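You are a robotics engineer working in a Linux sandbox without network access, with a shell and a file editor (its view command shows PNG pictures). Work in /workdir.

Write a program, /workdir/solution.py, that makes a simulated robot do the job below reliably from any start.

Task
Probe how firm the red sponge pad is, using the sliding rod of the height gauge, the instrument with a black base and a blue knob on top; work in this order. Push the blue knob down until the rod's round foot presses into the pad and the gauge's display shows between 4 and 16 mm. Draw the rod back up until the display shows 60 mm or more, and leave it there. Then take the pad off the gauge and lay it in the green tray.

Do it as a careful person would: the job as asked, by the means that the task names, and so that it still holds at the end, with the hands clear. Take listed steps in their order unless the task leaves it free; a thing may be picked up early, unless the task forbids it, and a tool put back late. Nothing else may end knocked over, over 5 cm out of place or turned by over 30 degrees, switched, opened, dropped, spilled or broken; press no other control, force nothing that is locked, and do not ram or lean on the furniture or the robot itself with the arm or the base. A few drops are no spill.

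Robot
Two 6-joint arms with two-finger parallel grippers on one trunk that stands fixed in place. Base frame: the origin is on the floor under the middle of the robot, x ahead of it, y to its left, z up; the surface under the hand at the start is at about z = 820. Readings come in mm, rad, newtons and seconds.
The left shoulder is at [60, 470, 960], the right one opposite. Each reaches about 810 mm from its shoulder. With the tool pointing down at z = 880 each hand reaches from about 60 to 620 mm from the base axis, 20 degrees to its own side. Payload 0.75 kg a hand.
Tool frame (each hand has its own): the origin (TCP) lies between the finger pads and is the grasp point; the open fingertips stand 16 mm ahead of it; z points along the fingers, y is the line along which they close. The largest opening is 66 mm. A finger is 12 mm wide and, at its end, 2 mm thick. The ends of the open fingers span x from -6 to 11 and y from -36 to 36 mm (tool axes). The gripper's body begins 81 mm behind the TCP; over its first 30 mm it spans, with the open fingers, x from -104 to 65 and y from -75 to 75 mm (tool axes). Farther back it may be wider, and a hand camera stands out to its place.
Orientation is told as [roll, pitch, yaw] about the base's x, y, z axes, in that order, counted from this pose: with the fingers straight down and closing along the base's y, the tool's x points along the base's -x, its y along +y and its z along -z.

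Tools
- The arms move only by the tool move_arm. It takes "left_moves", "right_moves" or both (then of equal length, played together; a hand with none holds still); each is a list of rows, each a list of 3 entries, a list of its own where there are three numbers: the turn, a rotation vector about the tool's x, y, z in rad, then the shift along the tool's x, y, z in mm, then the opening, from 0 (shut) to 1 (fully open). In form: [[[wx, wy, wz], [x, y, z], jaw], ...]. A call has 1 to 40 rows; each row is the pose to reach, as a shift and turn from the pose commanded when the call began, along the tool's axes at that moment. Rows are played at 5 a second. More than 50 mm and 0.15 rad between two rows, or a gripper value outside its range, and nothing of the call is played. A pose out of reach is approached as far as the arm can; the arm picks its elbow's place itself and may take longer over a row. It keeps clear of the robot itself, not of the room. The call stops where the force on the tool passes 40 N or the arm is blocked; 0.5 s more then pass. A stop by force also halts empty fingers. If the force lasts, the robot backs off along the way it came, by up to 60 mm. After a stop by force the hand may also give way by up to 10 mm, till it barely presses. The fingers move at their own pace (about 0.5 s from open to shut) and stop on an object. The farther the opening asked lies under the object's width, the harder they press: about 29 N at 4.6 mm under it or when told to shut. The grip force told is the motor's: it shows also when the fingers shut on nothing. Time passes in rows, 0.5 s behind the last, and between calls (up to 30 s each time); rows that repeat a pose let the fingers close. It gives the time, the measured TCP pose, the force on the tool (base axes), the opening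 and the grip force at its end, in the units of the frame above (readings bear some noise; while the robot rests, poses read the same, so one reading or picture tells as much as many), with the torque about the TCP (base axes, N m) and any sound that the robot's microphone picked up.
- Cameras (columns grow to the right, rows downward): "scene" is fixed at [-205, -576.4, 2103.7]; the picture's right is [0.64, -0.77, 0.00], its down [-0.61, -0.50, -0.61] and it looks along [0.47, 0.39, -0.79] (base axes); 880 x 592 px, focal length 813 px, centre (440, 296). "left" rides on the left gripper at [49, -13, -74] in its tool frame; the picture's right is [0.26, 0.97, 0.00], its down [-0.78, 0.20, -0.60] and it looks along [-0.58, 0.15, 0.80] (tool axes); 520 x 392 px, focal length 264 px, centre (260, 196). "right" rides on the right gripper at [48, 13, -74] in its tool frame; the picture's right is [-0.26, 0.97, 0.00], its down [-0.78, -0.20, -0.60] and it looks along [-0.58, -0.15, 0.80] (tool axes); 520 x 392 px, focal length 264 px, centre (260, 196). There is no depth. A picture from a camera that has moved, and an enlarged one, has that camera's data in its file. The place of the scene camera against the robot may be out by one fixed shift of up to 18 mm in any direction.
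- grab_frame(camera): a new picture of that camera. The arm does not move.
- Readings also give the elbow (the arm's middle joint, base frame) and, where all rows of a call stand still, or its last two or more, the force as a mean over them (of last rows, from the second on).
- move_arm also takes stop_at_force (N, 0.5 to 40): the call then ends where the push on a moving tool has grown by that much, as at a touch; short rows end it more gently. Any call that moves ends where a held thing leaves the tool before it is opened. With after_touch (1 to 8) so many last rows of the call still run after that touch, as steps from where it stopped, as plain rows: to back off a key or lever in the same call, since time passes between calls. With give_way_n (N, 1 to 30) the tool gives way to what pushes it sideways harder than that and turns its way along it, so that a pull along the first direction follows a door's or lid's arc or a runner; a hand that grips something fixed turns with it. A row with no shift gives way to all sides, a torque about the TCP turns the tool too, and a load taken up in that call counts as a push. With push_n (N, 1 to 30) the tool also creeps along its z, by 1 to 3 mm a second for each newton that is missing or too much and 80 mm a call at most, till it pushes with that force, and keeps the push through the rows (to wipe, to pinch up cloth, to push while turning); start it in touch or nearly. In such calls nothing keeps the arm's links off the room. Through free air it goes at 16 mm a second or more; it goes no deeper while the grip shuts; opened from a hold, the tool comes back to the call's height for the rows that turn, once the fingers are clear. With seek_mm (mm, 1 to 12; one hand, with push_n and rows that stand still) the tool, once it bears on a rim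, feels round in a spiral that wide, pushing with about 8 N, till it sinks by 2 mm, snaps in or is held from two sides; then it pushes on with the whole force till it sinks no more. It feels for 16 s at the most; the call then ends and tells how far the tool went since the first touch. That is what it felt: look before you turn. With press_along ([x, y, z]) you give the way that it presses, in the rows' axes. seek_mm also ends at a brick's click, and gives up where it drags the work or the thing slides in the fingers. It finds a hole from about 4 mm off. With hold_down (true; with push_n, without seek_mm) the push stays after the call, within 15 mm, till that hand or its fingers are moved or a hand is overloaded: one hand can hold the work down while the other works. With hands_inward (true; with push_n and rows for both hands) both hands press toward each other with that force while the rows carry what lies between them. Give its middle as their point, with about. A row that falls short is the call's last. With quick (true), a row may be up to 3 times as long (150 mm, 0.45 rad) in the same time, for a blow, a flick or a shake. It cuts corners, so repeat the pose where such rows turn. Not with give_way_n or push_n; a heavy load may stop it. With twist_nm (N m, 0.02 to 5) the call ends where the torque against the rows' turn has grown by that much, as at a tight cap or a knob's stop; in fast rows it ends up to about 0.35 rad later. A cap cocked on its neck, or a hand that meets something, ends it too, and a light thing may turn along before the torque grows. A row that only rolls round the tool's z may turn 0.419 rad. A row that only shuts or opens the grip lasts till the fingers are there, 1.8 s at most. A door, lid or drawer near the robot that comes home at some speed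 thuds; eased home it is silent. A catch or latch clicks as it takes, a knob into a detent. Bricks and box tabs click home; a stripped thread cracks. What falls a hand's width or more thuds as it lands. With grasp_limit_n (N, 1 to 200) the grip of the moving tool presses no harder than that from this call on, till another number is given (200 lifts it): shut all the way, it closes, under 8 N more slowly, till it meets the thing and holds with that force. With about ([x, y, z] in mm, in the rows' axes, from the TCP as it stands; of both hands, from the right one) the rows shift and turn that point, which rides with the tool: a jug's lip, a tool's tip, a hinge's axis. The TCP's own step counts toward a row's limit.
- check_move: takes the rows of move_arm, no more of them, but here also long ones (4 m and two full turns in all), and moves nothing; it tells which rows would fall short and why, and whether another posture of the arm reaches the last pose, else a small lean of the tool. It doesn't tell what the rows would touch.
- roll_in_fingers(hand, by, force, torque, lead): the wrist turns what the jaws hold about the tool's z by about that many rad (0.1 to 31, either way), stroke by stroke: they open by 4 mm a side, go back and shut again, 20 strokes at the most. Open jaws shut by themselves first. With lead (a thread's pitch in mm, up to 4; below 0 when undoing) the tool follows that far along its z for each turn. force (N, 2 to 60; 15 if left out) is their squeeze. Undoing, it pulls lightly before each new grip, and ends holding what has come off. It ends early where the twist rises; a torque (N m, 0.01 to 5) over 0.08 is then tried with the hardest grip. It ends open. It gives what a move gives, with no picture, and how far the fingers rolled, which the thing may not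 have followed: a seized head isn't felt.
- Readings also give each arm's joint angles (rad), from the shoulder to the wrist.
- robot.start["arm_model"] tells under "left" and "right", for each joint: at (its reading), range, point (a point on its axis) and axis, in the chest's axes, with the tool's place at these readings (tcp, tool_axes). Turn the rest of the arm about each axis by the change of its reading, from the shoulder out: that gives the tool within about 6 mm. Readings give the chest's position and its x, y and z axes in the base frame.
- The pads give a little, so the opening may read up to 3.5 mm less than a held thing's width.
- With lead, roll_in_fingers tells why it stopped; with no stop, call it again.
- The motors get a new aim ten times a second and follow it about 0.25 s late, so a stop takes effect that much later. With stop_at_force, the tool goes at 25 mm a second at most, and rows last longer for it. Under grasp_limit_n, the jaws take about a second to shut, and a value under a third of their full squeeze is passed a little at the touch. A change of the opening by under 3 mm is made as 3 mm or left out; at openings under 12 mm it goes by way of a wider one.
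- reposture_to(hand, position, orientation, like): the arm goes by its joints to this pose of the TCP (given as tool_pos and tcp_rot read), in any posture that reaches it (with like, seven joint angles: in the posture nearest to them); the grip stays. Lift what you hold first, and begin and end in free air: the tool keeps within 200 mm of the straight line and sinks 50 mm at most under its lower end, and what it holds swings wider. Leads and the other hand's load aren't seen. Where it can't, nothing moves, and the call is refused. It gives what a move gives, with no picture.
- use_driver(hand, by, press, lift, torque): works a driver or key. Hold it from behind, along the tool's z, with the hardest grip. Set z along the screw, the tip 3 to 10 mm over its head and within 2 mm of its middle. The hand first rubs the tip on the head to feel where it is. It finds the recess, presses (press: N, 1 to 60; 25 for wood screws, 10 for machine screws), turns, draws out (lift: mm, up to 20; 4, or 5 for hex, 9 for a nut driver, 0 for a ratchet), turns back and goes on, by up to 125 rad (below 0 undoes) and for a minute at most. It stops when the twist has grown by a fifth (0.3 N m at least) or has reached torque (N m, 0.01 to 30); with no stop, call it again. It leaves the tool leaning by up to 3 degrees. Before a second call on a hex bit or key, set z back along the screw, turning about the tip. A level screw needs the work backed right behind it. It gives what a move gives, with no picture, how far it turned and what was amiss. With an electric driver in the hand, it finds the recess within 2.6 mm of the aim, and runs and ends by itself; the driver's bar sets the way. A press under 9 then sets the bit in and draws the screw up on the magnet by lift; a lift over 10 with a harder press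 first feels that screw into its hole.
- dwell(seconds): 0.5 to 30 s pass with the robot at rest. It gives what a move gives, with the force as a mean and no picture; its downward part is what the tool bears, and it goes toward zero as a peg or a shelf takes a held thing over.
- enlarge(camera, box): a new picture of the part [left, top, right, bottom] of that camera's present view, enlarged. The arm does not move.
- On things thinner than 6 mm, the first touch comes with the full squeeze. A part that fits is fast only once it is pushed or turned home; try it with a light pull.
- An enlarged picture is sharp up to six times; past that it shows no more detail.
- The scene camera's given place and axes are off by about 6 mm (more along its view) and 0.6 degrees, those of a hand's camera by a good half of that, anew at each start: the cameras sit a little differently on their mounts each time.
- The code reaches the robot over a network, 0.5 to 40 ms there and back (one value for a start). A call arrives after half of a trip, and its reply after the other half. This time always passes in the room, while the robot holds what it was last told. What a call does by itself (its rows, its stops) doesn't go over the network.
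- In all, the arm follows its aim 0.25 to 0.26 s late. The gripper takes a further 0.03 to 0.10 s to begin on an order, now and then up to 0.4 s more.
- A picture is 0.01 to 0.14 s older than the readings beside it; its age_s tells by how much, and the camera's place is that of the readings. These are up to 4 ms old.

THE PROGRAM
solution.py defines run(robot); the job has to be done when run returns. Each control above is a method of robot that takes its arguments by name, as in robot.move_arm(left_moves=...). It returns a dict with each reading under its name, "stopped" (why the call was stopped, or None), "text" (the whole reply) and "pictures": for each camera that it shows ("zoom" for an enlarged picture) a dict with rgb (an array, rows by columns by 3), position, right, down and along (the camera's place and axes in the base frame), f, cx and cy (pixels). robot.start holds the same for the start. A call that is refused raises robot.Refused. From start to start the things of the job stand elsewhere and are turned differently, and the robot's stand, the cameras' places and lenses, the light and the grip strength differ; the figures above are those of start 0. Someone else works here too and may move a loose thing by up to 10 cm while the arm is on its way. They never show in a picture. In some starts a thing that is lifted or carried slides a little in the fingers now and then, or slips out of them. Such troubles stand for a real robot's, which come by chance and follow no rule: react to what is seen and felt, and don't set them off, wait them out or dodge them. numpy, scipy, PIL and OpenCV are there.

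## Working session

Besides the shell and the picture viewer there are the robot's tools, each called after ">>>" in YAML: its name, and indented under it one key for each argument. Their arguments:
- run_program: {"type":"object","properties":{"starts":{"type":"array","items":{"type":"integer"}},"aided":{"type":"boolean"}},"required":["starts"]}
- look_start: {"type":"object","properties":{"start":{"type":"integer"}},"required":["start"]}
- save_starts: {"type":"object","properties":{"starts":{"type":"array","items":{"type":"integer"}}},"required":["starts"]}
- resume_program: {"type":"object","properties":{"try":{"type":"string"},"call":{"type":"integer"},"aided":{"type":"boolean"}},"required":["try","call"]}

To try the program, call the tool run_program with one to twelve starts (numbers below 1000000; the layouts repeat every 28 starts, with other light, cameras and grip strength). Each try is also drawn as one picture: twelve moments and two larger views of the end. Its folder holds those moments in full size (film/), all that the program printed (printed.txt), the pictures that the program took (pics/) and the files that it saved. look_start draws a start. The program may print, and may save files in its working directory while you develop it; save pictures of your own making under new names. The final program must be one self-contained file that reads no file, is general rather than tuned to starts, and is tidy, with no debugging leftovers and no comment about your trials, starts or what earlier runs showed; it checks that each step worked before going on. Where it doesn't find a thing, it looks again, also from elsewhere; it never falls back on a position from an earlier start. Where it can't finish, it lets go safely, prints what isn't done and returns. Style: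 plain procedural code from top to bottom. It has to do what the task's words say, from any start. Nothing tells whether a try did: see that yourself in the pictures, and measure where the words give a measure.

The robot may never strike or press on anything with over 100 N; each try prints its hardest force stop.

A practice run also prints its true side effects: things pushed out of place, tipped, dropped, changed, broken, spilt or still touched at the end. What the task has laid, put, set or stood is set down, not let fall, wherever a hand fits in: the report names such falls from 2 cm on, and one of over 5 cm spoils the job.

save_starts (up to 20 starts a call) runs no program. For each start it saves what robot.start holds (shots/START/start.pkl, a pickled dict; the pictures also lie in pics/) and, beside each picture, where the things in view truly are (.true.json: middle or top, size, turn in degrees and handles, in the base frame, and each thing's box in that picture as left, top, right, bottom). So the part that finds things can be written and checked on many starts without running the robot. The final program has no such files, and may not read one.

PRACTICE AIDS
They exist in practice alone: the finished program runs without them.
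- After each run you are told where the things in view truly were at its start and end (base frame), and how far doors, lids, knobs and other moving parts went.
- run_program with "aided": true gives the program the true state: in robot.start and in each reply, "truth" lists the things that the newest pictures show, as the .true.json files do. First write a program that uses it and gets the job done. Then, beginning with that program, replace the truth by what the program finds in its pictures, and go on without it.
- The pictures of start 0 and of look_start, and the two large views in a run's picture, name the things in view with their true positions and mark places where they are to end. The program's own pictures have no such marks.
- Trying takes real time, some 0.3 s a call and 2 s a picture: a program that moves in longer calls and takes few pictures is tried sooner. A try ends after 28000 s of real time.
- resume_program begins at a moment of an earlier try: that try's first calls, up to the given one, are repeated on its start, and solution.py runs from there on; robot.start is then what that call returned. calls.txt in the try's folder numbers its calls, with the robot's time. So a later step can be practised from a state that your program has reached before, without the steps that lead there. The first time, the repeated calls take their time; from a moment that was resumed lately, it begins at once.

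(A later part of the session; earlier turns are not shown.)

```bash
cd /workdir; cat src/f_act.py
```

```text
# ---------------------------------------------------------------- moving and looking

def tool_pose(job, hand):
    tilt = Rotation.from_euler('xyz', job.readings[hand + '_tcp_rot']).as_matrix()
    return np.array(job.readings[hand + '_tool_pos'], float), tilt @ turn('y', 180)


def play(job, hand, rows, **options):
    """One call of move_arm. A stop is trouble, unless it only doubts a hold that is still there."""
    reply = job.robot.move_arm(**{hand + '_moves': rows}, **options)
    job.readings.update(reply)
    if reply['stopped'] and 'held thing left' not in reply['stopped']:
        raise Trouble(f"the {hand} arm {reply['stopped']}")
    if reply['stopped'] and job.holder == hand:
        check_hold(job)


def move(job, hand, pose, step=40.0, rest=0):
    """One straight move by as much as the hand reads away from the pose."""
    tool = tool_pose(job, hand)
    shift, spin = local(tool, pose[0]), Rotation.from_matrix(tool[1].T @ pose[1]).as_rotvec()
    count = int(np.clip(np.ceil(max(np.linalg.norm(shift) / step, np.linalg.norm(spin) / 0.14)), 1, 35))
    rows = [[(spin * k / count).tolist(), (shift * k / count).tolist(), job.jaw[hand]] for k in range(1, count + 1)]
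    play(job, hand, rows + rows[-1:] * rest)


def off_by(job, hand, pose):
    return np.linalg.norm(tool_pose(job, hand)[0] - pose[0])


def settle(job, hand, pose, within, step=40.0):
    """Moves again while the soft joints leave the hand off the pose."""
    for _ in range(4):
        move(job, hand, pose, step)
        if off_by(job, hand, pose) < within:
            return
    if off_by(job, hand, pose) > within + 12:
        raise Trouble(f'the {hand} arm falls short')


def touch_down(job, hand):
    """Lowers the hand till it bears lightly on what is just under it."""
    for _ in range(3):
        before = tool_pose(job, hand)
        play(job, hand, [[[0, 0, 0], [0, 0, 0], job.jaw[hand]]] * 6, push_n=3, press_along=(-UP @ before[1]).tolist())
        if off_by(job, hand, before) < 10:
            return


def shift_hand(job, hand, by, step=40.0, rest=0):
    position, axes = tool_pose(job, hand)
    move(job, hand, (position + by, axes), step, rest)


def ease_off(job, hand):
    """Raises the hand through the slack of its joints till it is just off what it bore on."""
    clear = tool_pose(job, hand)[0][2] + 4
    for _ in range(8):
        if tool_pose(job, hand)[0][2] < clear:
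            shift_hand(job, hand, 6 * UP)


def set_jaw(job, hand, opening):
    job.jaw[hand] = opening
    shift_hand(job, hand, np.zeros(3), rest=3)


def park(job, hand):
    """Brings the arm back to where it began, by its joints if a straight move leaves it wound up."""
    if off_by(job, hand, job.home[hand]) > 40:
        move(job, hand, job.home[hand])
    start = job.robot.start
    joints = start[hand + '_joint angles']
    if np.abs(np.subtract(job.readings[hand + '_joint angles'], joints)).max() > 0.7:
        job.readings.update(job.robot.reposture_to(
            hand=hand, position=start[hand + '_tool_pos'], orientation=start[hand + '_tcp_rot'], like=joints))


def park_both(job):
    for hand in job.home:
        park(job, hand)


def let_go(job, hand):
    """Opens the hand, lifts it off what it was at, and draws it back."""
    if job.jaw[hand] < 1:
        set_jaw(job, hand, 1.0)
    if off_by(job, hand, job.home[hand]) > 40:
        position, axes = tool_pose(job, hand)
        settle(job, hand, (position + 28 * UP, axes), 10, step=15)
        shift_hand(job, hand, -100 * axes[:, 2])


def hand_picture(job, hand):
    """A picture of the hand's camera, placed rightly against the fingers."""
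    pic = job.robot.grab_frame(camera=hand)['pictures'][hand]
    cam, tool = job.cameras[hand], tool_pose(job, hand)
    axes = {axis: tool[1] @ cam[axis] for axis in ('right', 'down', 'along')}
    return {**pic, **axes, 'position': placed(tool, cam['position']), 'rise': 30.0}


def scene_picture(job):
    return {**job.robot.grab_frame(camera='scene')['pictures']['scene'], 'rise': 0.1}


def aim_camera(job, hand, eye, target):
    """Brings the hand's camera to the eye, looking between the fingertips at the target."""
    sight = unit(target - eye)
    axes = pointing(heading(sight), 30 - np.degrees(np.arcsin(sight[2])))
    move(job, hand, (eye - axes @ job.cameras[hand]['position'], axes))


def calibrate(job):
    """Finds the places of the hands' cameras; tries another background if the fingers show badly."""
    for hand, home in job.home.items():
        results = [calibrate_camera(job.robot.start['pictures'][hand], home, hand)]
        while results[-1][1] < 0.7 and len(results) < 3:
            shift_hand(job, hand, np.array([30, -0.15 * SHOULDERS[hand][1], 0]), rest=2)
            pic = job.robot.grab_frame(camera=hand)['pictures'][hand]
            results.append(calibrate_camera(pic, tool_pose(job, hand), hand))
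        job.cameras[hand] = max(results, key=lambda result: result[1])[0]
        park(job, hand)


def search(job, name, find):
    """Looks for a thing with the scene camera, then with the arms aside, then with their cameras."""
    found = find(scene_picture(job))
    if found is None:
        for hand, (position, axes) in job.home.items():
            move(job, hand, (position + [-60, 0.3 * position[1], 60], axes))
        found = find(scene_picture(job))
        park_both(job)
    for hand, ahead in itertools.product(job.home, (150, 0)):
        if found is None:
            position = job.home[hand][0]
            eye = position * [1, 0.6, 1] + [-40, 0, 120]
            aim_camera(job, hand, eye, np.array([position[0] + 100 + ahead, 0.2 * position[1], TABLE_Z + ahead]))
            found = find(hand_picture(job, hand))
            park(job, hand)
    if found is None:
        raise Trouble(f'the {name} is not to be seen')
    return found


def find_pad(job, pic):
    pad = find_lying(pic, 'red', PAD_SHAPE, TABLE_Z + 28, 0.2)
    return pad and (find_lying(pic, 'red', PAD_SHAPE, support_z(job, pad[0]) + PAD[2] / 2, 0.2) or pad)


def survey(job):
    """With the hands parked, finds gauge, tray and pad anew; returns the pad's pose."""
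    park_both(job)
    pic = scene_picture(job)
    job.gauge = (find_gauge(pic, job.reading) or job.gauge
                 or search(job, 'height gauge', lambda other: find_gauge(other, job.reading)))
    job.tray = find_tray(pic) or search(job, 'green tray', find_tray)
    return find_pad(job, pic) or search(job, 'red pad', lambda other: find_pad(job, other))


# ---------------------------------------------------------------- working the gauge

def read_display(job):
    """Reads the display with the left hand's camera, from one viewpoint after another."""
    display = placed(job.gauge, DISPLAY)
    for eye in (None, [-250, 190, 45], [-200, 170, 90], [-190, 190, 20]):
        if eye is not None:
            aim_camera(job, 'left', placed(job.gauge, DISPLAY + eye), display)
        elif off_by(job, 'left', job.home['left']) < 100:
            continue
        cam = job.cameras['left']
        middle = project(cam, local(tool_pose(job, 'left'), display))
        for zoom in (4, 6, 2.5):
            half = np.array(cam['rgb'].shape[1::-1]) / 2 / zoom
            box = np.r_[middle - half, middle + half].round().astype(int).tolist()
            value = display_value(job.robot.enlarge(camera='left', box=box)['pictures']['zoom'], job.gauge)
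            if value is not None and value <= ROD_TRAVEL + 1:
                job.reading = value
                return value
    raise Trouble('the display can not be read')


def holds_knob(job):
    return job.jaw['right'] == 0 and abs(job.readings['right_grip_width'] - KNOB[0]) < 8


def grip_knob(job):
    """Takes the knob from the front, steering by the right hand's camera."""
    axes = job.gauge[1] @ pointing(-8, 22)
    seen = placed(job.gauge, (KNOB_AT_ZERO + job.reading) * UP)
    knob = seen + job.offset['right']
    for back in (90, 55, 28):
        settle(job, 'right', (knob - back * axes[:, 2], axes), back / 6)
        knob = refine_knob(hand_picture(job, 'right'), knob)
        if knob is None:
            raise Trouble('the knob is not where it was seen')
    settle(job, 'right', (knob - 2 * axes[:, 0], axes), 2.5, step=15)
    set_jaw(job, 'right', 0.0)
    if not holds_knob(job):
        raise Trouble('the fingers missed the knob')
    job.offset['right'] = (knob - seen) * [1, 1, 0]


def slide_knob(job, by):
    """Moves the held knob up or down and returns what the display shows then."""
    shift_hand(job, 'right', by * UP, step=10, rest=1)
    if not holds_knob(job):
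        raise Trouble('the knob slipped out of the fingers')
    return read_display(job)


def slide_rod(job, low, high):
    """Moves the held knob till the display shows a value between low and high."""
    for _ in range(6):
        if low <= job.reading <= high or low <= slide_knob(job, (low + high) / 2 - job.reading) <= high:
            return
    raise Trouble(f'the display stays at {job.reading} mm')


def press_pad(job):
    """Presses the foot well into the pad. Tells whether the pad was felt to hold the rod back."""
    read_display(job)
    grip_knob(job)
    slide_rod(job, PAD[2] + 1, PAD[2] + 7)
    for _ in range(6):
        before = job.reading
        if slide_knob(job, -8) < 13.5:
            break
    if not 4 < job.reading < 15.5:
        raise Trouble(f'the display shows {job.reading} mm with the rod pressed down')
    print(f'Rod pressed down: the display shows {job.reading:.1f} mm.')
    return before - job.reading < 4


def raise_rod(job):
    """Leaves the rod drawn up, and checks that it stays there untouched."""
    if holds_knob(job) or read_display(job) < 62:
        if not holds_knob(job):
            job.gauge = find_gauge(scene_picture(job), job.reading) or job.gauge
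            grip_knob(job)
        slide_rod(job, 64.5, 69)
        let_go(job, 'right')
        if read_display(job) < 62:
            raise Trouble(f'the rod sank back to {job.reading} mm')
    print(f'The rod is up: the display shows {job.reading:.1f} mm.')


# ---------------------------------------------------------------- handling the pad

def approach_pad(job, seen, hands):
    """Goes to where a hand's camera has a clear view of the corner to be pinched.

    Returns the hand, the pinch and the pad's pose by that camera, or None if the pad lies badly for it.
    """
    for _ in range(3):
        choice = choose_pinch(job, seen, hands)
        if choice is None:
            return None
        hand, pinch = choice
        expected = seen[0] + job.offset[hand], seen[1]
        move(job, hand, pinch_pose(expected, pinch, *HOVER))
        settle(job, hand, pinch_pose(expected, pinch, *FIRST_LOOK), 12)
        pad, share = refine_pad(hand_picture(job, hand), expected, is_on_gauge(job, seen[0]), roughly=True)
        lies_flat = share > 0.5 and is_level(pad) and abs(pad[0][2] - seen[0][2]) < 25
        if lies_flat and np.linalg.norm((pad[0] - expected[0])[:2]) < 20:
            return hand, pinch, pad
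        if np.linalg.norm((survey(job)[0] - seen[0])[:2]) > (8 if lies_flat else 30):
            raise Trouble('the pad has moved')
        if not lies_flat:
            return None
        job.offset[hand] = pad[0] - seen[0]
    raise Trouble('the pad is not where it was seen')


def sweep_off(job, seen):
    """Pushes the pad off the edge that it leans on, after feeling for the height of the ground."""
    scene = job.robot.start['pictures']['scene']
    choice = choose_sweep(job, cast(scene, project(scene, seen[0]), TABLE_Z + 28))
    if choice is None or lies_under_foot(job, seen):
        raise Trouble('the fingers can not get at the pad')
    print('The pad does not lie free and flat; pushing it clear.')
    hand, axes, down, sweep = choice
    job.jaw[hand], job.laid = SWEEP_JAW, False
    for place in down[:-1] + job.offset[hand]:
        settle(job, hand, (place, axes), 10)
    touch_down(job, hand)
    offset = np.r_[job.offset[hand][:2], tool_pose(job, hand)[0][2] - down[-1][2]]
    move(job, hand, (down[0] + offset, axes))
    for place in sweep[:3] + offset:
        settle(job, hand, (place, axes), 3, step=20)
    for place in sweep[3:] + offset:
        move(job, hand, (place, axes), step=10)
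    shift_hand(job, hand, 40 * UP)
    let_go(job, hand)


def pinch_pad(job, hand, pinch, pad, on_gauge):
    """Runs the open fingers up to a corner of the pad and closes them low down. Returns the pad's pose."""
    for at in CLOSE_LOOKS:
        move(job, hand, pinch_pose(pad, pinch, *at), step=15)
        nearer, share = refine_pad(hand_picture(job, hand), pad, on_gauge)
        if share < 0.2 or share > 0.7 and np.linalg.norm(nearer[0] - pad[0]) > 12:
            raise Trouble('the pad has moved')
        if share > 0.7:
            pad = nearer
    for at in LAST_STRETCH:
        move(job, hand, pinch_pose(pad, pinch, *at), step=10)
    touch_down(job, hand)
    for opening in ((1 + PINCH_JAW) / 2, PINCH_JAW):
        set_jaw(job, hand, opening)
    job.holder, job.laid = hand, False
    check_hold(job)
    return pad


def check_hold(job):
    """Feels for the pad between the fingers, and closes them farther if the hold has slackened."""
    hand, job.holder = job.holder, None
    while job.readings[hand + '_grasp_force'] < LEAST_HOLD:
        if job.jaw[hand] < PINCH_JAW / 2:
            raise Trouble('the pad is not in the fingers')
        set_jaw(job, hand, job.jaw[hand] - 0.1)
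    job.holder = hand


def bring_pad(job, pad, pinch, within):
    """Brings the held pad to a pose given as the scene camera would see it."""
    hand = job.holder
    settle(job, hand, pinch_pose((pad[0] + job.offset[hand], pad[1]), pinch), within, step=25)
    check_hold(job)


def sag_of(job):
    """By how many degrees the held pad is seen to hang down from the fingertips."""
    pic, tool = hand_picture(job, job.holder), tool_pose(job, job.holder)
    angles = np.arange(0, 81, 5)
    ends = [placed(tool, FINGERTIP) + 0.7 * OVERHANG * (np.cos(angle) * ahead_of(tool[1]) - np.sin(angle) * UP)
            for angle in np.radians(angles)]
    return angles[sample(np.float32(colour_of(pic['rgb'], 'red')[0]), project(pic, ends)) > 0.5].max(initial=0)


def lay_pad(job, pad, pinch, sag):
    """Lays the held pad down and lets go. One that sags is let down in an arc about its far end."""
    hand = job.holder
    for angle in np.radians([angle for angle in (70, 52, 35) if angle < sag and not is_at_gauge(job, pad)]):
        at = OVERHANG * (np.cos(angle) - 1), OVERHANG * np.sin(angle)
        move(job, hand, pinch_pose((pad[0] + job.offset[hand], pad[1]), pinch, *at), step=20)
    for up, within in ((28, 8), (10, 6)):
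        bring_pad(job, (pad[0] + up * UP, pad[1]), pinch, within)
    touch_down(job, hand)
    job.holder, job.laid = None, True
    ease_off(job, hand)
    let_go(job, hand)


def lift_pad(job, pad, pinch):
    """Lifts the pinched pad, first out of the gauge if it is in there. Returns the point that it is over."""
    if is_at_gauge(job, pad):
        backward = pad[1] @ turn('z', pinch[1]) @ [-20, 0, 0]
        bring_pad(job, (at_carry_height(job, pad)[0] + backward, pad[1]), pinch, 6)
        pad = before_gauge(job, job.holder, pinch, pad[1])
        bring_pad(job, pad, pinch, 10)
    bring_pad(job, at_carry_height(job, pad), pinch, 15)
    return pad[0]


def carry_pad(job, pinch, spot_for):
    """Carries the pad over its spot, and follows the tray if that is moved. Returns the spot and the pinch."""
    hand = job.holder
    for _ in range(4):
        spot = spot_for(job, hand, pinch) or spot_on_table(job, hand, pinch)
        if spot is None:
            raise Trouble('there is no place within reach for the pad')
        if is_at_gauge(job, spot[0]):
            end_rises, pinch = OVERHANG * np.sin(np.radians(pinch[2] - spot[1][2])), spot[1]
            gate, axes = before_gauge(job, hand, pinch, spot[0][1])
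            bring_pad(job, (gate - end_rises * UP, axes), pinch, 8)
        bring_pad(job, at_carry_height(job, spot[0]), pinch, 8)
        pic = scene_picture(job)
        if not tray_has_moved(pic, job.tray):
            break
        job.tray = find_tray(pic) or job.tray
    return spot, pinch


def shift_pad(job, seen, spot_for, hands):
    """Takes the pad and lays it on the spot chosen for it, or else where it can be taken better."""
    view = approach_pad(job, seen, hands)
    if view is None:
        sweep_off(job, seen)
        return
    hand, pinch, pad = view
    job.offset[hand] = pinch_pad(job, hand, pinch, pad, is_on_gauge(job, seen[0]))[0] - seen[0]
    over = lift_pad(job, seen, pinch)
    is_slipping = job.jaw[hand] < PINCH_JAW or sag_of(job) > 70
    spot = is_slipping and spot_under(job, hand, pinch, over)
    if spot:
        print('The pad is slipping; putting it down for a new hold.')
    else:
        spot, pinch = carry_pad(job, pinch, spot_for)
    lay_pad(job, *spot, sag_of(job) + spot[1][2] - pinch[2])


def set_down(job):
    """Lowers a pad that is still held onto what is under it."""
    hand, job.holder = job.holder, None
    if hand:
        position, axes = tool_pose(job, hand)
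        tip = placed((position, axes), FINGERTIP) - job.offset[hand]
        support = max(support_z(job, tip + ahead * axes[:, 2]) for ahead in (0, 50))
        settle(job, hand, (position + UP * min(0, support + 15 - tip[2]), axes), 6, step=15)
        touch_down(job, hand)
        ease_off(job, hand)


# ---------------------------------------------------------------- the job

def put_pad_back(job):
    """Brings a pad that has been moved back under the gauge's foot."""
    raise_rod(job)
    for _ in range(3):
        pad = survey(job)
        if lies_under_foot(job, pad):
            return
        print('The pad is not under the foot; putting it back.')
        shift_pad(job, pad, spot_on_gauge, ['right', 'left'])
    raise Trouble('the pad is not under the foot')


def probe_pad(job):
    """Presses the rod into the pad; looks whether the pad is still there if it was not felt."""
    if not lies_under_foot(job, survey(job)):
        put_pad_back(job)
    if not press_pad(job):
        raise_rod(job)
        if not lies_under_foot(job, survey(job)):
            raise Trouble('the foot came down beside the pad')


def stow_pad(job):
    """Lays the pad in the tray, by way of the table if one hand can't reach both."""
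    for _ in range(4):
        pad = survey(job)
        if job.laid and room_in_tray(job, *pad) > -4:
            print('The pad lies in the tray.')
            return
        hands = sorted(SHOULDERS, key=lambda hand: np.linalg.norm(job.tray[0] - SHOULDERS[hand]))
        shift_pad(job, pad, spot_in_tray, hands)
    raise Trouble('the pad does not lie in the tray')


def withdraw(job):
    """Sets down what is held, lets go and parks both hands, as far as they will go."""
    moves = [(set_down, [])] + [(action, [hand]) for hand in job.home for action in (let_go, park)]
    for action, arguments in moves:
        try:
            action(job, *arguments)
        except (Trouble, job.robot.Refused) as trouble:
            print(f'While withdrawing: {trouble}.')


def run(robot):
    job = SimpleNamespace(
        robot=robot, readings=dict(robot.start), cameras={}, gauge=None, tray=None,
        jaw={hand: 1.0 for hand in SHOULDERS}, offset={hand: np.zeros(3) for hand in SHOULDERS},
        reading=ROD_TRAVEL, holder=None, laid=False)
    job.home = {hand: tool_pose(job, hand) for hand in SHOULDERS}
    steps = [('get the cameras ready', calibrate), ('press the rod into the pad', probe_pad),
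             ('draw the rod back up', raise_rod), ('lay the pad in the tray', stow_pad),
             ('see that the rod is still up', raise_rod), ('take the hands clear', park_both)]
    for number, (name, step) in enumerate(steps):
        for _ in range(6):
            try:
                step(job)
                break
            except (Trouble, robot.Refused) as trouble:
                print(f'Trying to {name}: {trouble}.')
                withdraw(job)
        else:
            print('Not done: ' + '; '.join(name for name, _ in steps[number:]) + '.')
            return
    print('Done.')
```

```bash
cd /workdir; cat src/a_head.py src/b_geom.py src/d_ocr.py src/e_plan.py; cat dev/t18.py dev/t19.py
```

```text
"""Probe the red sponge pad with the height gauge, then lay the pad in the green tray.

Lengths are in mm and angles in degrees. A pose is a pair (position, 3x3 matrix of axes).
The scene camera tells roughly where things are; the hands' own cameras guide the last stretch.
"""
import itertools
import re
from types import SimpleNamespace

import cv2
import numpy as np
from scipy.ndimage import map_coordinates
from scipy.optimize import least_squares
from scipy.spatial.transform import Rotation

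TABLE_Z = 820.0
UP = np.array([0.0, 0.0, 1.0])

# The pad and the tray, each about its own middle. A box is its lowest and its highest corner.
PAD = np.array([99.0, 67.0, 16.0])
TRAY = np.array([260.0, 190.0, 40.0])
TRAY_INSIDE, TRAY_FLOOR = np.array([122.0, 87.0]), 3.0
TRAY_OUTSIDE = np.array([-TRAY / 2, TRAY / 2])
TRAY_BOXES = np.array([
    [[122, -95, -20], [130, 95, 20]], [[-130, -95, -20], [-122, 95, 20]],
    [[-130, 87, -20], [130, 95, 20]], [[-130, -95, -20], [130, -87, 20]]])

# The gauge, from the table under its rod, with x from the display to the column.
KNOB = np.array([28.0, 28.0, 17.0])
KNOB_AT_ZERO, ROD_TRAVEL = 259.3, 70.0
DISPLAY = np.array([-15.0, 0.0, 215.0])
PAD_SEAT = np.array([-20.0, 0.0, 48.0])
GAUGE_BOXES = np.array([
    [[-68, -80, 0], [122, 80, 40]], [[-30, -30, 100], [30, 30, 120]], [[-15, -36, 188], [15, 36, 242]],
    [[-14, -14, 120], [14, 14, 340]], [[15, -25, 40], [115, 25, 280]]])

# The robot. The fingers' outlines and the balls that fill half an open hand are in tool axes.
SHOULDERS = {'right': np.array([60.0, -470.0, 960.0]), 'left': np.array([60.0, 470.0, 960.0])}
ARM_LINK, WRIST_REACH = 303.0, 585.0
WRIST = np.array([0.0, 0.0, -200.0])
FINGERTIP = np.array([3.5, 0.0, 16.5])
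FINGER_OUTLINES = np.array([
    [[15.4, -33, -5.7], [8.6, -33, 16.5], [-1.7, -33, 16.5], [-5.5, -33, -1.2]],
    [[14.2, 33, 1.7], [8.8, 33, 16.6], [-1.6, 33, 16.7], [-3.3, 33, -4.0]]])
HAND_BALLS = np.array([
    [3.5, 33, 12, 5], [4, 35, -4, 9], [5, 38, -25, 12], [5, 42, -52, 16], [0, 55, -96, 22],
    [0, 15, -100, 35], [47, 13, -84, 20], [-55, 0, -106, 26], [-92, 10, -97, 14], [0, 0, -170, 45],
    [0, 0, -215, 70]])

# The pad is as wide as the open jaws, so it is pinched across a corner.
PINCH_DEPTH, PINCH_HEIGHT, PINCH_JAW = 29.0, -4.5, 0.5
LEAST_HOLD = 0.8  # newtons
OVERHANG = 86.0  # how far the pinched pad reaches beyond the fingertips
# Places on the fingertips' way to a pinch, as distances behind it and above it.
HOVER, FIRST_LOOK, CLOSE_LOOKS, LAST_STRETCH = (95, 120), (62, 70), [(36, 42), (22, 22)], [(12, 8), (-2, 5)]
# Heights of the carried pad under the gauge's foot and elsewhere, and its way in front of the gauge.
UNDER_FOOT_Z, CARRY_Z = TABLE_Z + 76, TABLE_Z + 145
GATE = np.array([-140.0, 0.0, 100.0])
# A pad that leans on the tray's rim or the gauge's base is swept off, just above these equally high edges.
EDGE_HEIGHT = 40.0
SWEEP_Z, SWEEP_JAW = TABLE_Z + EDGE_HEIGHT + 7, 0.3


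# ---------------------------------------------------------------- geometry

def unit(v):
    return np.asarray(v, float) / np.linalg.norm(v)


def turn(axis, degrees):
    return Rotation.from_euler(axis, degrees, degrees=True).as_matrix()


def heading(v):
    return np.degrees(np.arctan2(v[1], v[0]))


def pointing(azimuth, dip):
    """Axes of a tool that points to the azimuth, dip degrees below level, camera underneath."""
    return turn('z', azimuth) @ turn('y', dip + 90)


def ahead_of(axes):
    """The level direction in which such a tool points."""
    return unit(np.cross(axes[:, 1], UP))


def placed(pose, points):
    """Points given in the pose's own frame, in the base frame."""
    return pose[0] + np.asarray(points, float) @ pose[1].T


def local(pose, points):
    """Points given in the base frame, in the pose's own frame."""
    return (points - pose[0]) @ pose[1]


def outside_box(pose, box, points):
    """Level distance of the points from a box in that pose; below 0 inside it."""
    at = local(pose, points)
    beyond = np.maximum(box[0] - at, at - box[1])[..., :2]
    return np.linalg.norm(np.maximum(beyond, 0), axis=-1) + np.minimum(beyond.max(-1), 0)


def is_level(pose):
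    return pose[1][2, 2] > np.cos(np.radians(12))


def is_same_place(pose, other):
    """Whether two poses of a thing whose ends are alike agree."""
    return np.linalg.norm(pose[0] - other[0]) < 8 and abs(pose[1][:, 0] @ other[1][:, 1]) < 0.08


def project(cam, points):
    d = np.asarray(points, float) - cam['position']
    uv = np.stack([d @ cam['right'], d @ cam['down']], -1) / np.maximum(d @ cam['along'], 1)[..., None]
    return uv * cam['f'] + [cam['cx'], cam['cy']]


def rays(cam, uv):
    xy = (np.asarray(uv, float) - [cam['cx'], cam['cy']]) / cam['f']
    return cam['along'] + xy @ np.array([cam['right'], cam['down']])


def cast(cam, uv, z):
    """The points at height z that the pixels show."""
    d = rays(cam, uv)
    return cam['position'] + d * (z - cam['position'][2]) / d[..., 2:]


def within_reach(point):
    return min(np.linalg.norm(point - shoulder) for shoulder in SHOULDERS.values()) < 830


def rounded_block(size, corner, edge=0.0):
    """Points that span a block with rounded corners and edges."""
    points = []
    for signs in itertools.product((1, -1), repeat=3):
        for a, b in itertools.product(np.linspace(0, np.pi / 2, 7), np.linspace(0, np.pi / 2, 3)):
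            r = corner - edge + edge * np.cos(b)
            bulge = [r * np.cos(a), r * np.sin(a), edge * np.sin(b)]
            points.append((size / 2 - [corner, corner, edge] + bulge) * signs)
    return np.unique(np.round(points, 3), axis=0)


PAD_SHAPE = rounded_block(PAD, 6, 1.5)
PAD_FACE = PAD_SHAPE[PAD_SHAPE[:, 2] > 0]
TRAY_SHAPE = rounded_block(TRAY, 14)
KNOB_SHAPE = rounded_block(KNOB, KNOB[0] / 2)


# ---------------------------------------------------------------- reading the display

def glyphs_in(ink, level):
    """The characters of a level line of text, each cut out tightly, from left to right."""
    marked = ink > level
    ends = np.flatnonzero(np.diff(np.r_[0, marked.any(0), 0])).reshape(-1, 2)
    cuts = []
    for left, right in ends:
        rows = np.flatnonzero(marked[:, left:right].any(1))
        cuts.append(ink[rows[0]:rows[-1] + 1, left:right])
    return cuts


def character(glyph, line_height):
    """The digit, point or m that the glyph is, or a question mark."""
    if len(glyph) < 0.4 * line_height:
        return '.'
    if glyph.shape[1] > len(glyph) and len(glyph) < 0.9 * line_height:
        return 'm'
    small = cv2.resize(glyph, DIGITS.shape[:0:-1], interpolation=cv2.INTER_AREA)
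    likeness = [np.corrcoef(small.ravel(), digit.ravel())[0, 1] for digit in DIGITS]
    return str(np.argmax(likeness)) if max(likeness) > 0.75 else '?'


def display_lines(pic, gauge):
    """Brightness in each green window near the gauge's display, as if seen from straight ahead."""
    side, up = np.meshgrid(np.arange(90, -90, -0.25), np.arange(70, -70, -0.25))
    uv = project(pic, placed(gauge, DISPLAY + np.stack([0 * side, side, up], -1)))
    front = cv2.remap(pic['rgb'], np.float32(uv - 0.5), None, cv2.INTER_LINEAR)
    bright = cv2.GaussianBlur(np.float32(front).mean(2), (0, 0), 0.6)
    for window in blobs(colour_of(front, 'green')[0])[:3]:
        middle, size, angle = cv2.minAreaRect(np.float32(window))
        if max(size) > 160 and min(size) > 30:
            level = cv2.getRotationMatrix2D(middle, (angle + 45) % 90 - 45, 1)
            line = cv2.getRectSubPix(cv2.warpAffine(bright, level, bright.shape[::-1]),
                                     (int(max(size) * 0.96), int(max(size) * 0.25)), middle)
            dark, light = np.percentile(line, [20, 97])
            yield (line - dark) / (light - dark + 1e-6)


def display_value(pic, gauge):
    """The number that the gauge's display shows in the picture, or None."""
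    votes = []
    for ink in display_lines(pic, gauge):
        for level in (0.45, 0.55, 0.65, 0.75):
            glyphs = glyphs_in(ink, level)
            text = ''.join(character(glyph, max(map(len, glyphs))) for glyph in glyphs)
            votes += re.findall(r'^(\d\d?\.\d\d)mm?$', text)
    return float(max(votes, key=votes.count)) if votes else None


# ---------------------------------------------------------------- choosing where the hand goes

def is_on_gauge(job, point):
    return outside_box(job.gauge, GAUGE_BOXES[0], point) < 0


def lies_under_foot(job, pad):
    return np.linalg.norm((pad[0] - placed(job.gauge, PAD_SEAT))[:2]) < 30


def support_z(job, point):
    """Height of what a thing at that point would lie on."""
    if is_on_gauge(job, point):
        return TABLE_Z + EDGE_HEIGHT
    return TABLE_Z + TRAY_FLOOR * np.all(np.abs(local(job.tray, point)[:2]) < TRAY_INSIDE)


def room_in_tray(job, centres, axes):
    """Least distance from the tray's walls of a pad at each of the centres."""
    half = np.abs(PAD_SHAPE @ axes.T @ job.tray[1]).max(0)[:2]
    return (TRAY_INSIDE - half - np.abs(local(job.tray, centres)[..., :2])).min(-1)


def clearance(job, tool, above, jaw=1.0):
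    """Least distance of the hand from the parts of gauge and tray that rise over that height.

    The table counts too, except for the ends of the fingers.
    """
    balls = HAND_BALLS - np.outer(HAND_BALLS[:, 2] > -60, [0, 33 * (1 - jaw), 0, 0])
    balls = np.vstack([balls, balls * [1, -1, 1, 1]])
    centres = tool[0][..., None, :] + balls[:, :3] @ tool[1].T
    gaps = [(centres[..., 2] - balls[:, 3] - TABLE_Z)[..., balls[:, 2] < -40].min(-1)]
    for pose, boxes in ((job.gauge, GAUGE_BOXES), (job.tray, TRAY_BOXES)):
        points = local(pose, centres)
        for low, high in boxes[pose[0][2] + boxes[:, 1, 2] > above]:
            beyond = np.maximum(0, np.maximum(low - points, points - high))
            gaps.append((np.linalg.norm(beyond, axis=-1) - balls[:, 3]).min(-1))
    return np.min(gaps, axis=0)


def strain(hand, tool):
    """A cost for the arm's posture; huge where it is out of reach or the wrist may wind up.

    The wrist winds up to its stops where the tool passes through the forearm's line or over it.
    """
    arm = placed(tool, WRIST) - SHOULDERS[hand]
    length, azimuth = np.linalg.norm(arm, axis=-1), np.radians(heading(arm.T))
    slope = np.arccos(np.minimum(1, length / 2 / ARM_LINK)) - np.arcsin(arm[..., 2] / length)
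    x, y, z = tool[1][:, 2]
    ahead, aside = x * np.cos(azimuth) + y * np.sin(azimuth), y * np.cos(azimuth) - x * np.sin(azimuth)
    bend = np.hypot(aside, np.maximum(0, -z * np.cos(slope) - ahead * np.sin(slope)))
    askew = np.abs((heading(tool[1][:, 1]) - 90 - np.degrees(azimuth) + 180) % 360 - 180)
    cost = 0.1 * np.maximum(0, length - 530) + 10 * (askew / 60) ** 2 + 60 * np.maximum(0, 0.35 - bend)
    return np.where((length > 200) & (length < WRIST_REACH) & (askew < 100) & (bend > 0.18), cost, 1000)


def passable(hand, poses):
    """Whether the arm can follow straight moves through all these poses."""
    for (start, axes), (end, end_axes) in zip(poses, poses[1:]):
        spin = Rotation.from_matrix(axes.T @ end_axes).as_rotvec()
        for part in np.linspace(0.1, 1, 12):
            tool = start + part * (end - start), axes @ Rotation.from_rotvec(part * spin).as_matrix()
            if strain(hand, tool) > 500:
                return False
    return True


def cheapest(options):
    """Of pairs of a cost and a choice, the choice that costs least, or None."""
    return min(options, key=lambda option: option[0], default=(0, None))[1]


def pinch_pose(pad, pinch, back=0.0, up=0.0):
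    """Pose of the tool for a pinch, which is its fingertips' place, azimuth and dip in the pad's frame."""
    tip, azimuth, dip = pinch
    axes = pad[1] @ pointing(azimuth, dip)
    return placed(pad, tip) - axes @ FINGERTIP - back * ahead_of(axes) + up * UP, axes


def choose_pinch(job, pad, hands):
    """The hand and the pinch for the best way to take the pad by a corner, or None if there is no room."""
    options = []
    for hand, corner, dip in itertools.product(hands, itertools.product((1, -1), repeat=2), range(35, 91, 5)):
        tip = np.r_[corner * (PAD[:2] / 2 - PINCH_DEPTH / np.sqrt(2)), PINCH_HEIGHT]
        pinch = tip, heading(-np.array(corner)), dip
        tool, hover = pinch_pose(pad, pinch), pinch_pose(pad, pinch, *HOVER)
        gaps = [clearance(job, pinch_pose(pad, pinch, *at), pad[0][2])
                for at in [HOVER, FIRST_LOOK, *CLOSE_LOOKS, *LAST_STRETCH, (0, 0), (20, 30)]]
        if min(gaps[:2]) > 5 and min(gaps) > -4 and passable(hand, [job.home[hand], hover, tool]):
            cost = strain(hand, tool) - 2 * min(*gaps, 15) + 200 * (min(gaps) < 0) + 0.3 * abs(dip - 65)
            options.append((cost + 20 * hands.index(hand), (hand, pinch)))
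    return cheapest(options)


def from_edges(job, points):
    """How far the points are from the tray's rim and the gauge's base."""
    return np.minimum(np.abs(outside_box(job.tray, TRAY_OUTSIDE, points) + 4),
                      outside_box(job.gauge, GAUGE_BOXES[0], points))


def open_ground(job, points):
    """How far the points are from those edges and from the ends of the table's bare strip."""
    near, far = placed(job.tray, TRAY_SHAPE)[:, 0].min() - 20, job.gauge[0][0]
    return np.min([from_edges(job, points), points[..., 0] - near, far - points[..., 0]], axis=0)


def choose_sweep(job, centre):
    """How to push a pad from the edge that it leans on to open ground, or None.

    Returns the hand, its axes, its places down to the ground nearby, and its places for the sweep.
    """
    ways = [turn('z', angle)[:, 0] for angle in range(0, 360, 10)]
    best_way = max(ways, key=lambda way: open_ground(job, centre + np.outer([15, 30, 45, 60], way)).sum())
    ground = max((centre + 100 * way for way in ways), key=lambda point: open_ground(job, point))
    ground[2] = support_z(job, ground)
    options = []
    for hand, veer, swing, dip in itertools.product(SHOULDERS, (-25, 0, 25), range(-60, 61, 20), range(40, 91, 10)):
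        axes = pointing(heading(centre - SHOULDERS[hand]) + swing, dip)
        tips = np.r_[centre[:2], SWEEP_Z] + np.outer(range(-60, 41, 20), turn('z', veer) @ best_way)
        approach = [tips[0] - back * ahead_of(axes) + up * UP for back, up in ((50, 60), (10, 30))]
        down = ground + np.outer([110, 45, 12, 0], UP) - axes @ FINGERTIP
        sweep = np.vstack([approach, tips]) - axes @ FINGERTIP
        gap = min(clearance(job, (down, axes), TABLE_Z, SWEEP_JAW).min(),
                  clearance(job, (sweep, axes), SWEEP_Z, SWEEP_JAW).min())
        route = [job.home[hand], (down[-1], axes), (sweep[2], axes)]
        if gap > 6 and tips[0][0] < job.gauge[0][0] and passable(hand, route):
            cost = strain(hand, (sweep, axes)).max() - 2 * min(gap, 25) + 0.3 * (abs(dip - 75) + abs(veer))
            options.append((cost + 15 * (not job.offset[hand].any()), (hand, axes, down, sweep)))
    return cheapest(options)


def is_at_gauge(job, pose):
    return np.linalg.norm((pose[0] - job.gauge[0])[:2]) < 130


def at_carry_height(job, pose):
    return np.r_[pose[0][:2], UNDER_FOOT_Z if is_at_gauge(job, pose) else CARRY_Z], pose[1]


def choose_spot(job, hand, pinch, centres, room_at):
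    """The best of these centres for the pinched pad, as its pose and the pinch there, or None."""
    tip, azimuth, dip = pinch
    outward = heading(centres.mean(0) - SHOULDERS[hand])
    best, best_cost = None, 500
    for swing, steeper in itertools.product(range(-50, 51, 10), range(-25, 21, 5)):
        if not 38 < dip + steeper <= 90:
            continue
        axes = turn('z', outward + swing - azimuth)
        tool = pinch_pose((centres, axes), (tip, azimuth, dip + steeper))
        room, gap = room_at(centres, axes), clearance(job, tool, centres[0, 2])
        cost = strain(hand, tool) - np.minimum(room, 35) - np.minimum(gap, 20) - 0.05 * room
        cost += 0.4 * abs(steeper) + 40 * (steeper < -10)
        cost[(room < 15) | (gap < 8)] = 1000
        k = np.argmin(cost)
        hover = pinch_pose(at_carry_height(job, (centres[k] + job.offset[hand], axes)), pinch)
        if cost[k] < best_cost and passable(hand, [tool_pose(job, hand), hover, (tool[0][k], tool[1])]):
            best, best_cost = ((centres[k], axes), (tip, azimuth, dip + steeper)), cost[k]
    return best


def spot_in_tray(job, hand, pinch):
    height = TRAY_FLOOR + (PAD[2] - TRAY[2]) / 2
    centres = placed(job.tray, [[x, y, height] for x in range(-72, 73, 6) for y in range(-40, 41, 5)])
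    return choose_spot(job, hand, pinch, centres, lambda at, axes: room_in_tray(job, at, axes))


def spot_on_table(job, hand, pinch):
    """A place between gauge and tray where the other hand can take the pad over."""
    other = SHOULDERS['left' if hand == 'right' else 'right']
    centres = np.linspace(placed(job.gauge, GATE), job.tray[0], 40) * [1, 1, 0] + (TABLE_Z + PAD[2] / 2) * UP

    def room_at(at, _):
        from_tray = outside_box(job.tray, TRAY_OUTSIDE, at)
        from_gauge = np.linalg.norm((at - job.gauge[0])[:, :2], axis=1)
        return np.min([from_tray - 100, from_gauge - 140, 700 - np.linalg.norm(at - other, axis=1)], axis=0)

    return choose_spot(job, hand, pinch, centres, room_at)


def spot_under(job, hand, pinch, point):
    """A free place about under the point, where the pad can be taken anew."""
    middle = np.r_[point[:2], support_z(job, point) + PAD[2] / 2]
    centres = middle + [[x, y, 0] for x, y in itertools.product((0, -20, 20), repeat=2)]
    return choose_spot(job, hand, pinch, centres, lambda at, _: from_edges(job, at) - 50)


def spot_on_gauge(job, hand, pinch):
    """The pad's seat under the foot, or a little short of it to keep the hand from the display."""
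    centres = placed(job.gauge, PAD_SEAT - np.outer([0, 6, 12], [1, 0, 0]))
    return choose_spot(job, hand, pinch, centres, lambda at, _: np.full(len(at), 35.0))


def before_gauge(job, hand, pinch, axes):
    """The pose by way of which the held pad goes into the gauge and out, turned to ease the wrist."""
    def cost(pad):
        tool = pinch_pose((pad[0] + job.offset[hand], pad[1]), pinch)
        return strain(hand, tool) + 1000 * (not passable(hand, [tool_pose(job, hand), tool]))

    return min([(placed(job.gauge, GATE), turn('z', yaw) @ axes) for yaw in range(-30, 31, 10)], key=cost)
import sys,pickle,json,glob,os,numpy as np,cv2
sys.path.insert(0,'/workdir')
import main as M
from main import *
np.set_printoptions(suppress=True,precision=1,linewidth=200)
T=[]
for d in sorted(glob.glob('shots/*'),key=lambda d:int(d[6:])):
    st=pickle.load(open(d+'/start.pkl','rb')); pic={**st['pictures']['scene'],'rise':.1}
    tr=json.load(open(d+'/pics/000_scene.true.json'))
    tr=tr if isinstance(tr,list) else tr['things']
    pl=[t for t in tr if t['name']=='gauge plunger'][0]['centre']
    mask = colour_of(pic['rgb'], 'blue')[0]
    score,knob=match_knob(pic,mask,np.array([pl[0],pl[1],820+259.3+68.7]),45)
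    lit = colour_of(pic['rgb'], 'green')[0] & (pic['rgb'][..., 1] > 70)
    lit = cast(pic, np.argwhere(lit)[:, ::-1] + 0.5, TABLE_Z + DISPLAY[2])[:, :2]
    text = lit[np.linalg.norm(lit - knob[:2], axis=1) < 55]
    g=find_gauge(pic,70)
    c=project(pic,np.r_[knob[:2],1035]+[-15,0,0]).astype(int)
    crop=pic['rgb'][max(0,c[1]-30):c[1]+30,max(0,c[0]-40):c[0]+40]
    im=np.zeros((60,80,3),np.uint8); im[:crop.shape[0],:crop.shape[1]]=crop
    im=cv2.resize(im,None,fx=2,fy=2,interpolation=cv2.INTER_NEAREST); cv2.putText(im,f'{d[6:]} {len(text)}',(2,12),0,.4,(255,255,0)); T.append(im)
    if g is None or len(text)<45 or score<.7: print(d,round(score,2),len(text),g and (g[0]-[pl[0],pl[1],820],round(heading(g[1][:,0]),1)))
while len(T)%12: T.append(0*T[0])
cv2.imwrite('/tmp/m.png',np.vstack([np.hstack(T[i:i+12]) for i in range(0,len(T),12)])[...,::-1])
import sys,pickle,json,glob,os,numpy as np,cv2
sys.path.insert(0,'/workdir')
from main import *
np.set_printoptions(suppress=True,precision=1,linewidth=200)
R={}
for d in sorted(glob.glob('shots/*'),key=lambda d:int(d[6:])):
    st=pickle.load(open(d+'/start.pkl','rb')); pic={**st['pictures']['scene'],'rise':.1}
    tr=json.load(open(d+'/pics/000_scene.true.json'))
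    tr=tr if isinstance(tr,list) else tr['things']
    pl=[t for t in tr if t['name']=='gauge plunger'][0]['centre']
    mask = colour_of(pic['rgb'], 'blue')[0]
    score,knob=match_knob(pic,mask,np.array([pl[0],pl[1],820+259.3+68.7]),45)
    gm=np.uint8(colour_of(pic['rgb'], 'green')[0]); G=pic['rgb'][...,1]
    r,g,b=cv2.GaussianBlur(np.float32(pic['rgb']),(0,0),.8).transpose(2,0,1)
    p2=(g-(r+b)/2)/(g+25); p1=(g-np.maximum(r,b))/(g+25)
    V={'old':(gm>0)&(G>70),'close5':(cv2.morphologyEx(gm,cv2.MORPH_CLOSE,np.ones((5,5)))>0)&(G>70),'dil':(cv2.dilate(gm,np.ones((3,3)))>0)&(G>90),
       'mean.12':(p2>.12)&(G>70),'mean.1':(p2>.1)&(G>80),'max.08':(p1>.08)&(G>70),'win':gm>0,'both':(p1>.06)&(p2>.11)&(G>70)}
    for k,lit in V.items():
        lit = cast(pic, np.argwhere(lit)[:, ::-1] + 0.5, TABLE_Z + DISPLAY[2])[:, :2]
        text = lit[np.linalg.norm(lit - knob[:2], axis=1) < 55]
        if len(text)<3: R.setdefault(k,[]).append([len(text),0,0,0,int(d[6:])]); continue
        sp,di=np.linalg.eigh(np.cov(text.T)); back=di[:,0]*np.sign(di[0,0])
        R.setdefault(k,[]).append([len(text),*np.sqrt(sp),heading(back),int(d[6:])])
for k,v in R.items():
    v=np.array(v); print(k,'n',np.sort(v[:,0])[[0,1,2,3,-1]],'thin',np.sort(v[:,1])[[0,-3,-2,-1]],'long',np.sort(v[:,2])[[0,1,-2,-1]],'yaw',np.sort(v[:,3])[[0,1,-2,-1]], v[np.argmax(v[:,1]),4])
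```

```bash
cd /workdir; cat runs/027_start67205/printed.txt; cat runs/027_start67205/calls.txt | cut -c1-200 | sed -n 35,90p; ls runs/027_start67205 runs/027_start67205/pics | head -80
```

```text
Rod pressed down: the display shows 12.5 mm.
The rod is up: the display shows 66.3 mm.
Trying to lay the pad in the tray: the pad is not in the fingers.
Trying to lay the pad in the tray: there is no place within reach for the pad.
Trying to lay the pad in the tray: there is no place within reach for the pad.
Trying to lay the pad in the tray: there is no place within reach for the pad.
Trying to lay the pad in the tray: there is no place within reach for the pad.
Trying to lay the pad in the tray: there is no place within reach for the pad.
Not done: lay the pad in the tray; see that the rod is still up; take the hands clear.
35 33.9 s move_arm
36 34.8 s move_arm
37 34.8 s grab_frame
38 36.1 s move_arm
39 36.1 s grab_frame
40 37.1 s move_arm
41 37.1 s grab_frame
42 38.2 s move_arm
43 39.1 s move_arm
44 40.8 s move_arm
45 42.6 s move_arm
46 44.3 s move_arm
47 45.3 s move_arm
48 46.0 s move_arm
49 47.7 s move_arm
50 48.9 s move_arm
51 48.9 s grab_frame
52 52.4 s move_arm
53 53.2 s move_arm
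54 53.2 s grab_frame
55 53.3 s grab_frame
56 54.6 s move_arm
57 55.6 s move_arm
58 56.3 s move_arm
59 58.4 s move_arm
60 59.1 s move_arm
61 60.2 s move_arm
62 61.6 s move_arm
63 63.1 s move_arm
64 64.8 s move_arm
65 65.8 s move_arm
66 66.7 s move_arm
67 67.9 s move_arm
68 71.4 s move_arm
69 71.5 s grab_frame
70 75.5 s move_arm
71 76.5 s move_arm
72 76.5 s grab_frame
73 80.4 s move_arm
74 80.4 s grab_frame
75 84.5 s move_arm
76 85.4 s move_arm
77 85.5 s grab_frame
78 86.7 s move_arm
79 86.7 s grab_frame
80 87.8 s move_arm
81 87.8 s grab_frame
82 88.8 s move_arm
83 89.8 s move_arm
84 91.5 s move_arm
85 93.0 s move_arm
86 94.7 s move_arm
87 96.5 s move_arm
88 96.5 s grab_frame
89 99.1 s move_arm
90 100.0 s move_arm
runs/027_start67205:
calls.txt
film
film.png
pics
printed.txt
solution.py

runs/027_start67205/pics:
000_left.json
000_left.png
000_right.json
000_right.png
000_scene.json
000_scene.png
001_scene.json
001_scene.png
003_zoom.json
003_zoom.png
006_right.json
006_right.png
008_right.json
008_right.png
010_right.json
010_right.png
015_zoom.json
015_zoom.png
017_zoom.json
017_zoom.png
019_zoom.json
019_zoom.png
021_zoom.json
021_zoom.png
023_zoom.json
023_zoom.png
026_zoom.json
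026_zoom.png
028_zoom.json
028_zoom.png
030_zoom.json
030_zoom.png
035_zoom.json
035_zoom.png
039_scene.json
039_scene.png
042_right.json
042_right.png
045_right.json
045_right.png
047_right.json
047_right.png
059_right.json
059_right.png
063_scene.json
063_scene.png
064_right.json
064_right.png
081_scene.json
081_scene.png
085_right.json
085_right.png
087_scene.json
087_scene.png
091_right.json
091_right.png
093_right.json
093_right.png
095_right.json
095_right.png
103_right.json
103_right.png
123_scene.json
123_scene.png
126_right.json
126_right.png
129_right.json
129_right.png
131_right.json
131_right.png
140_right.json
```

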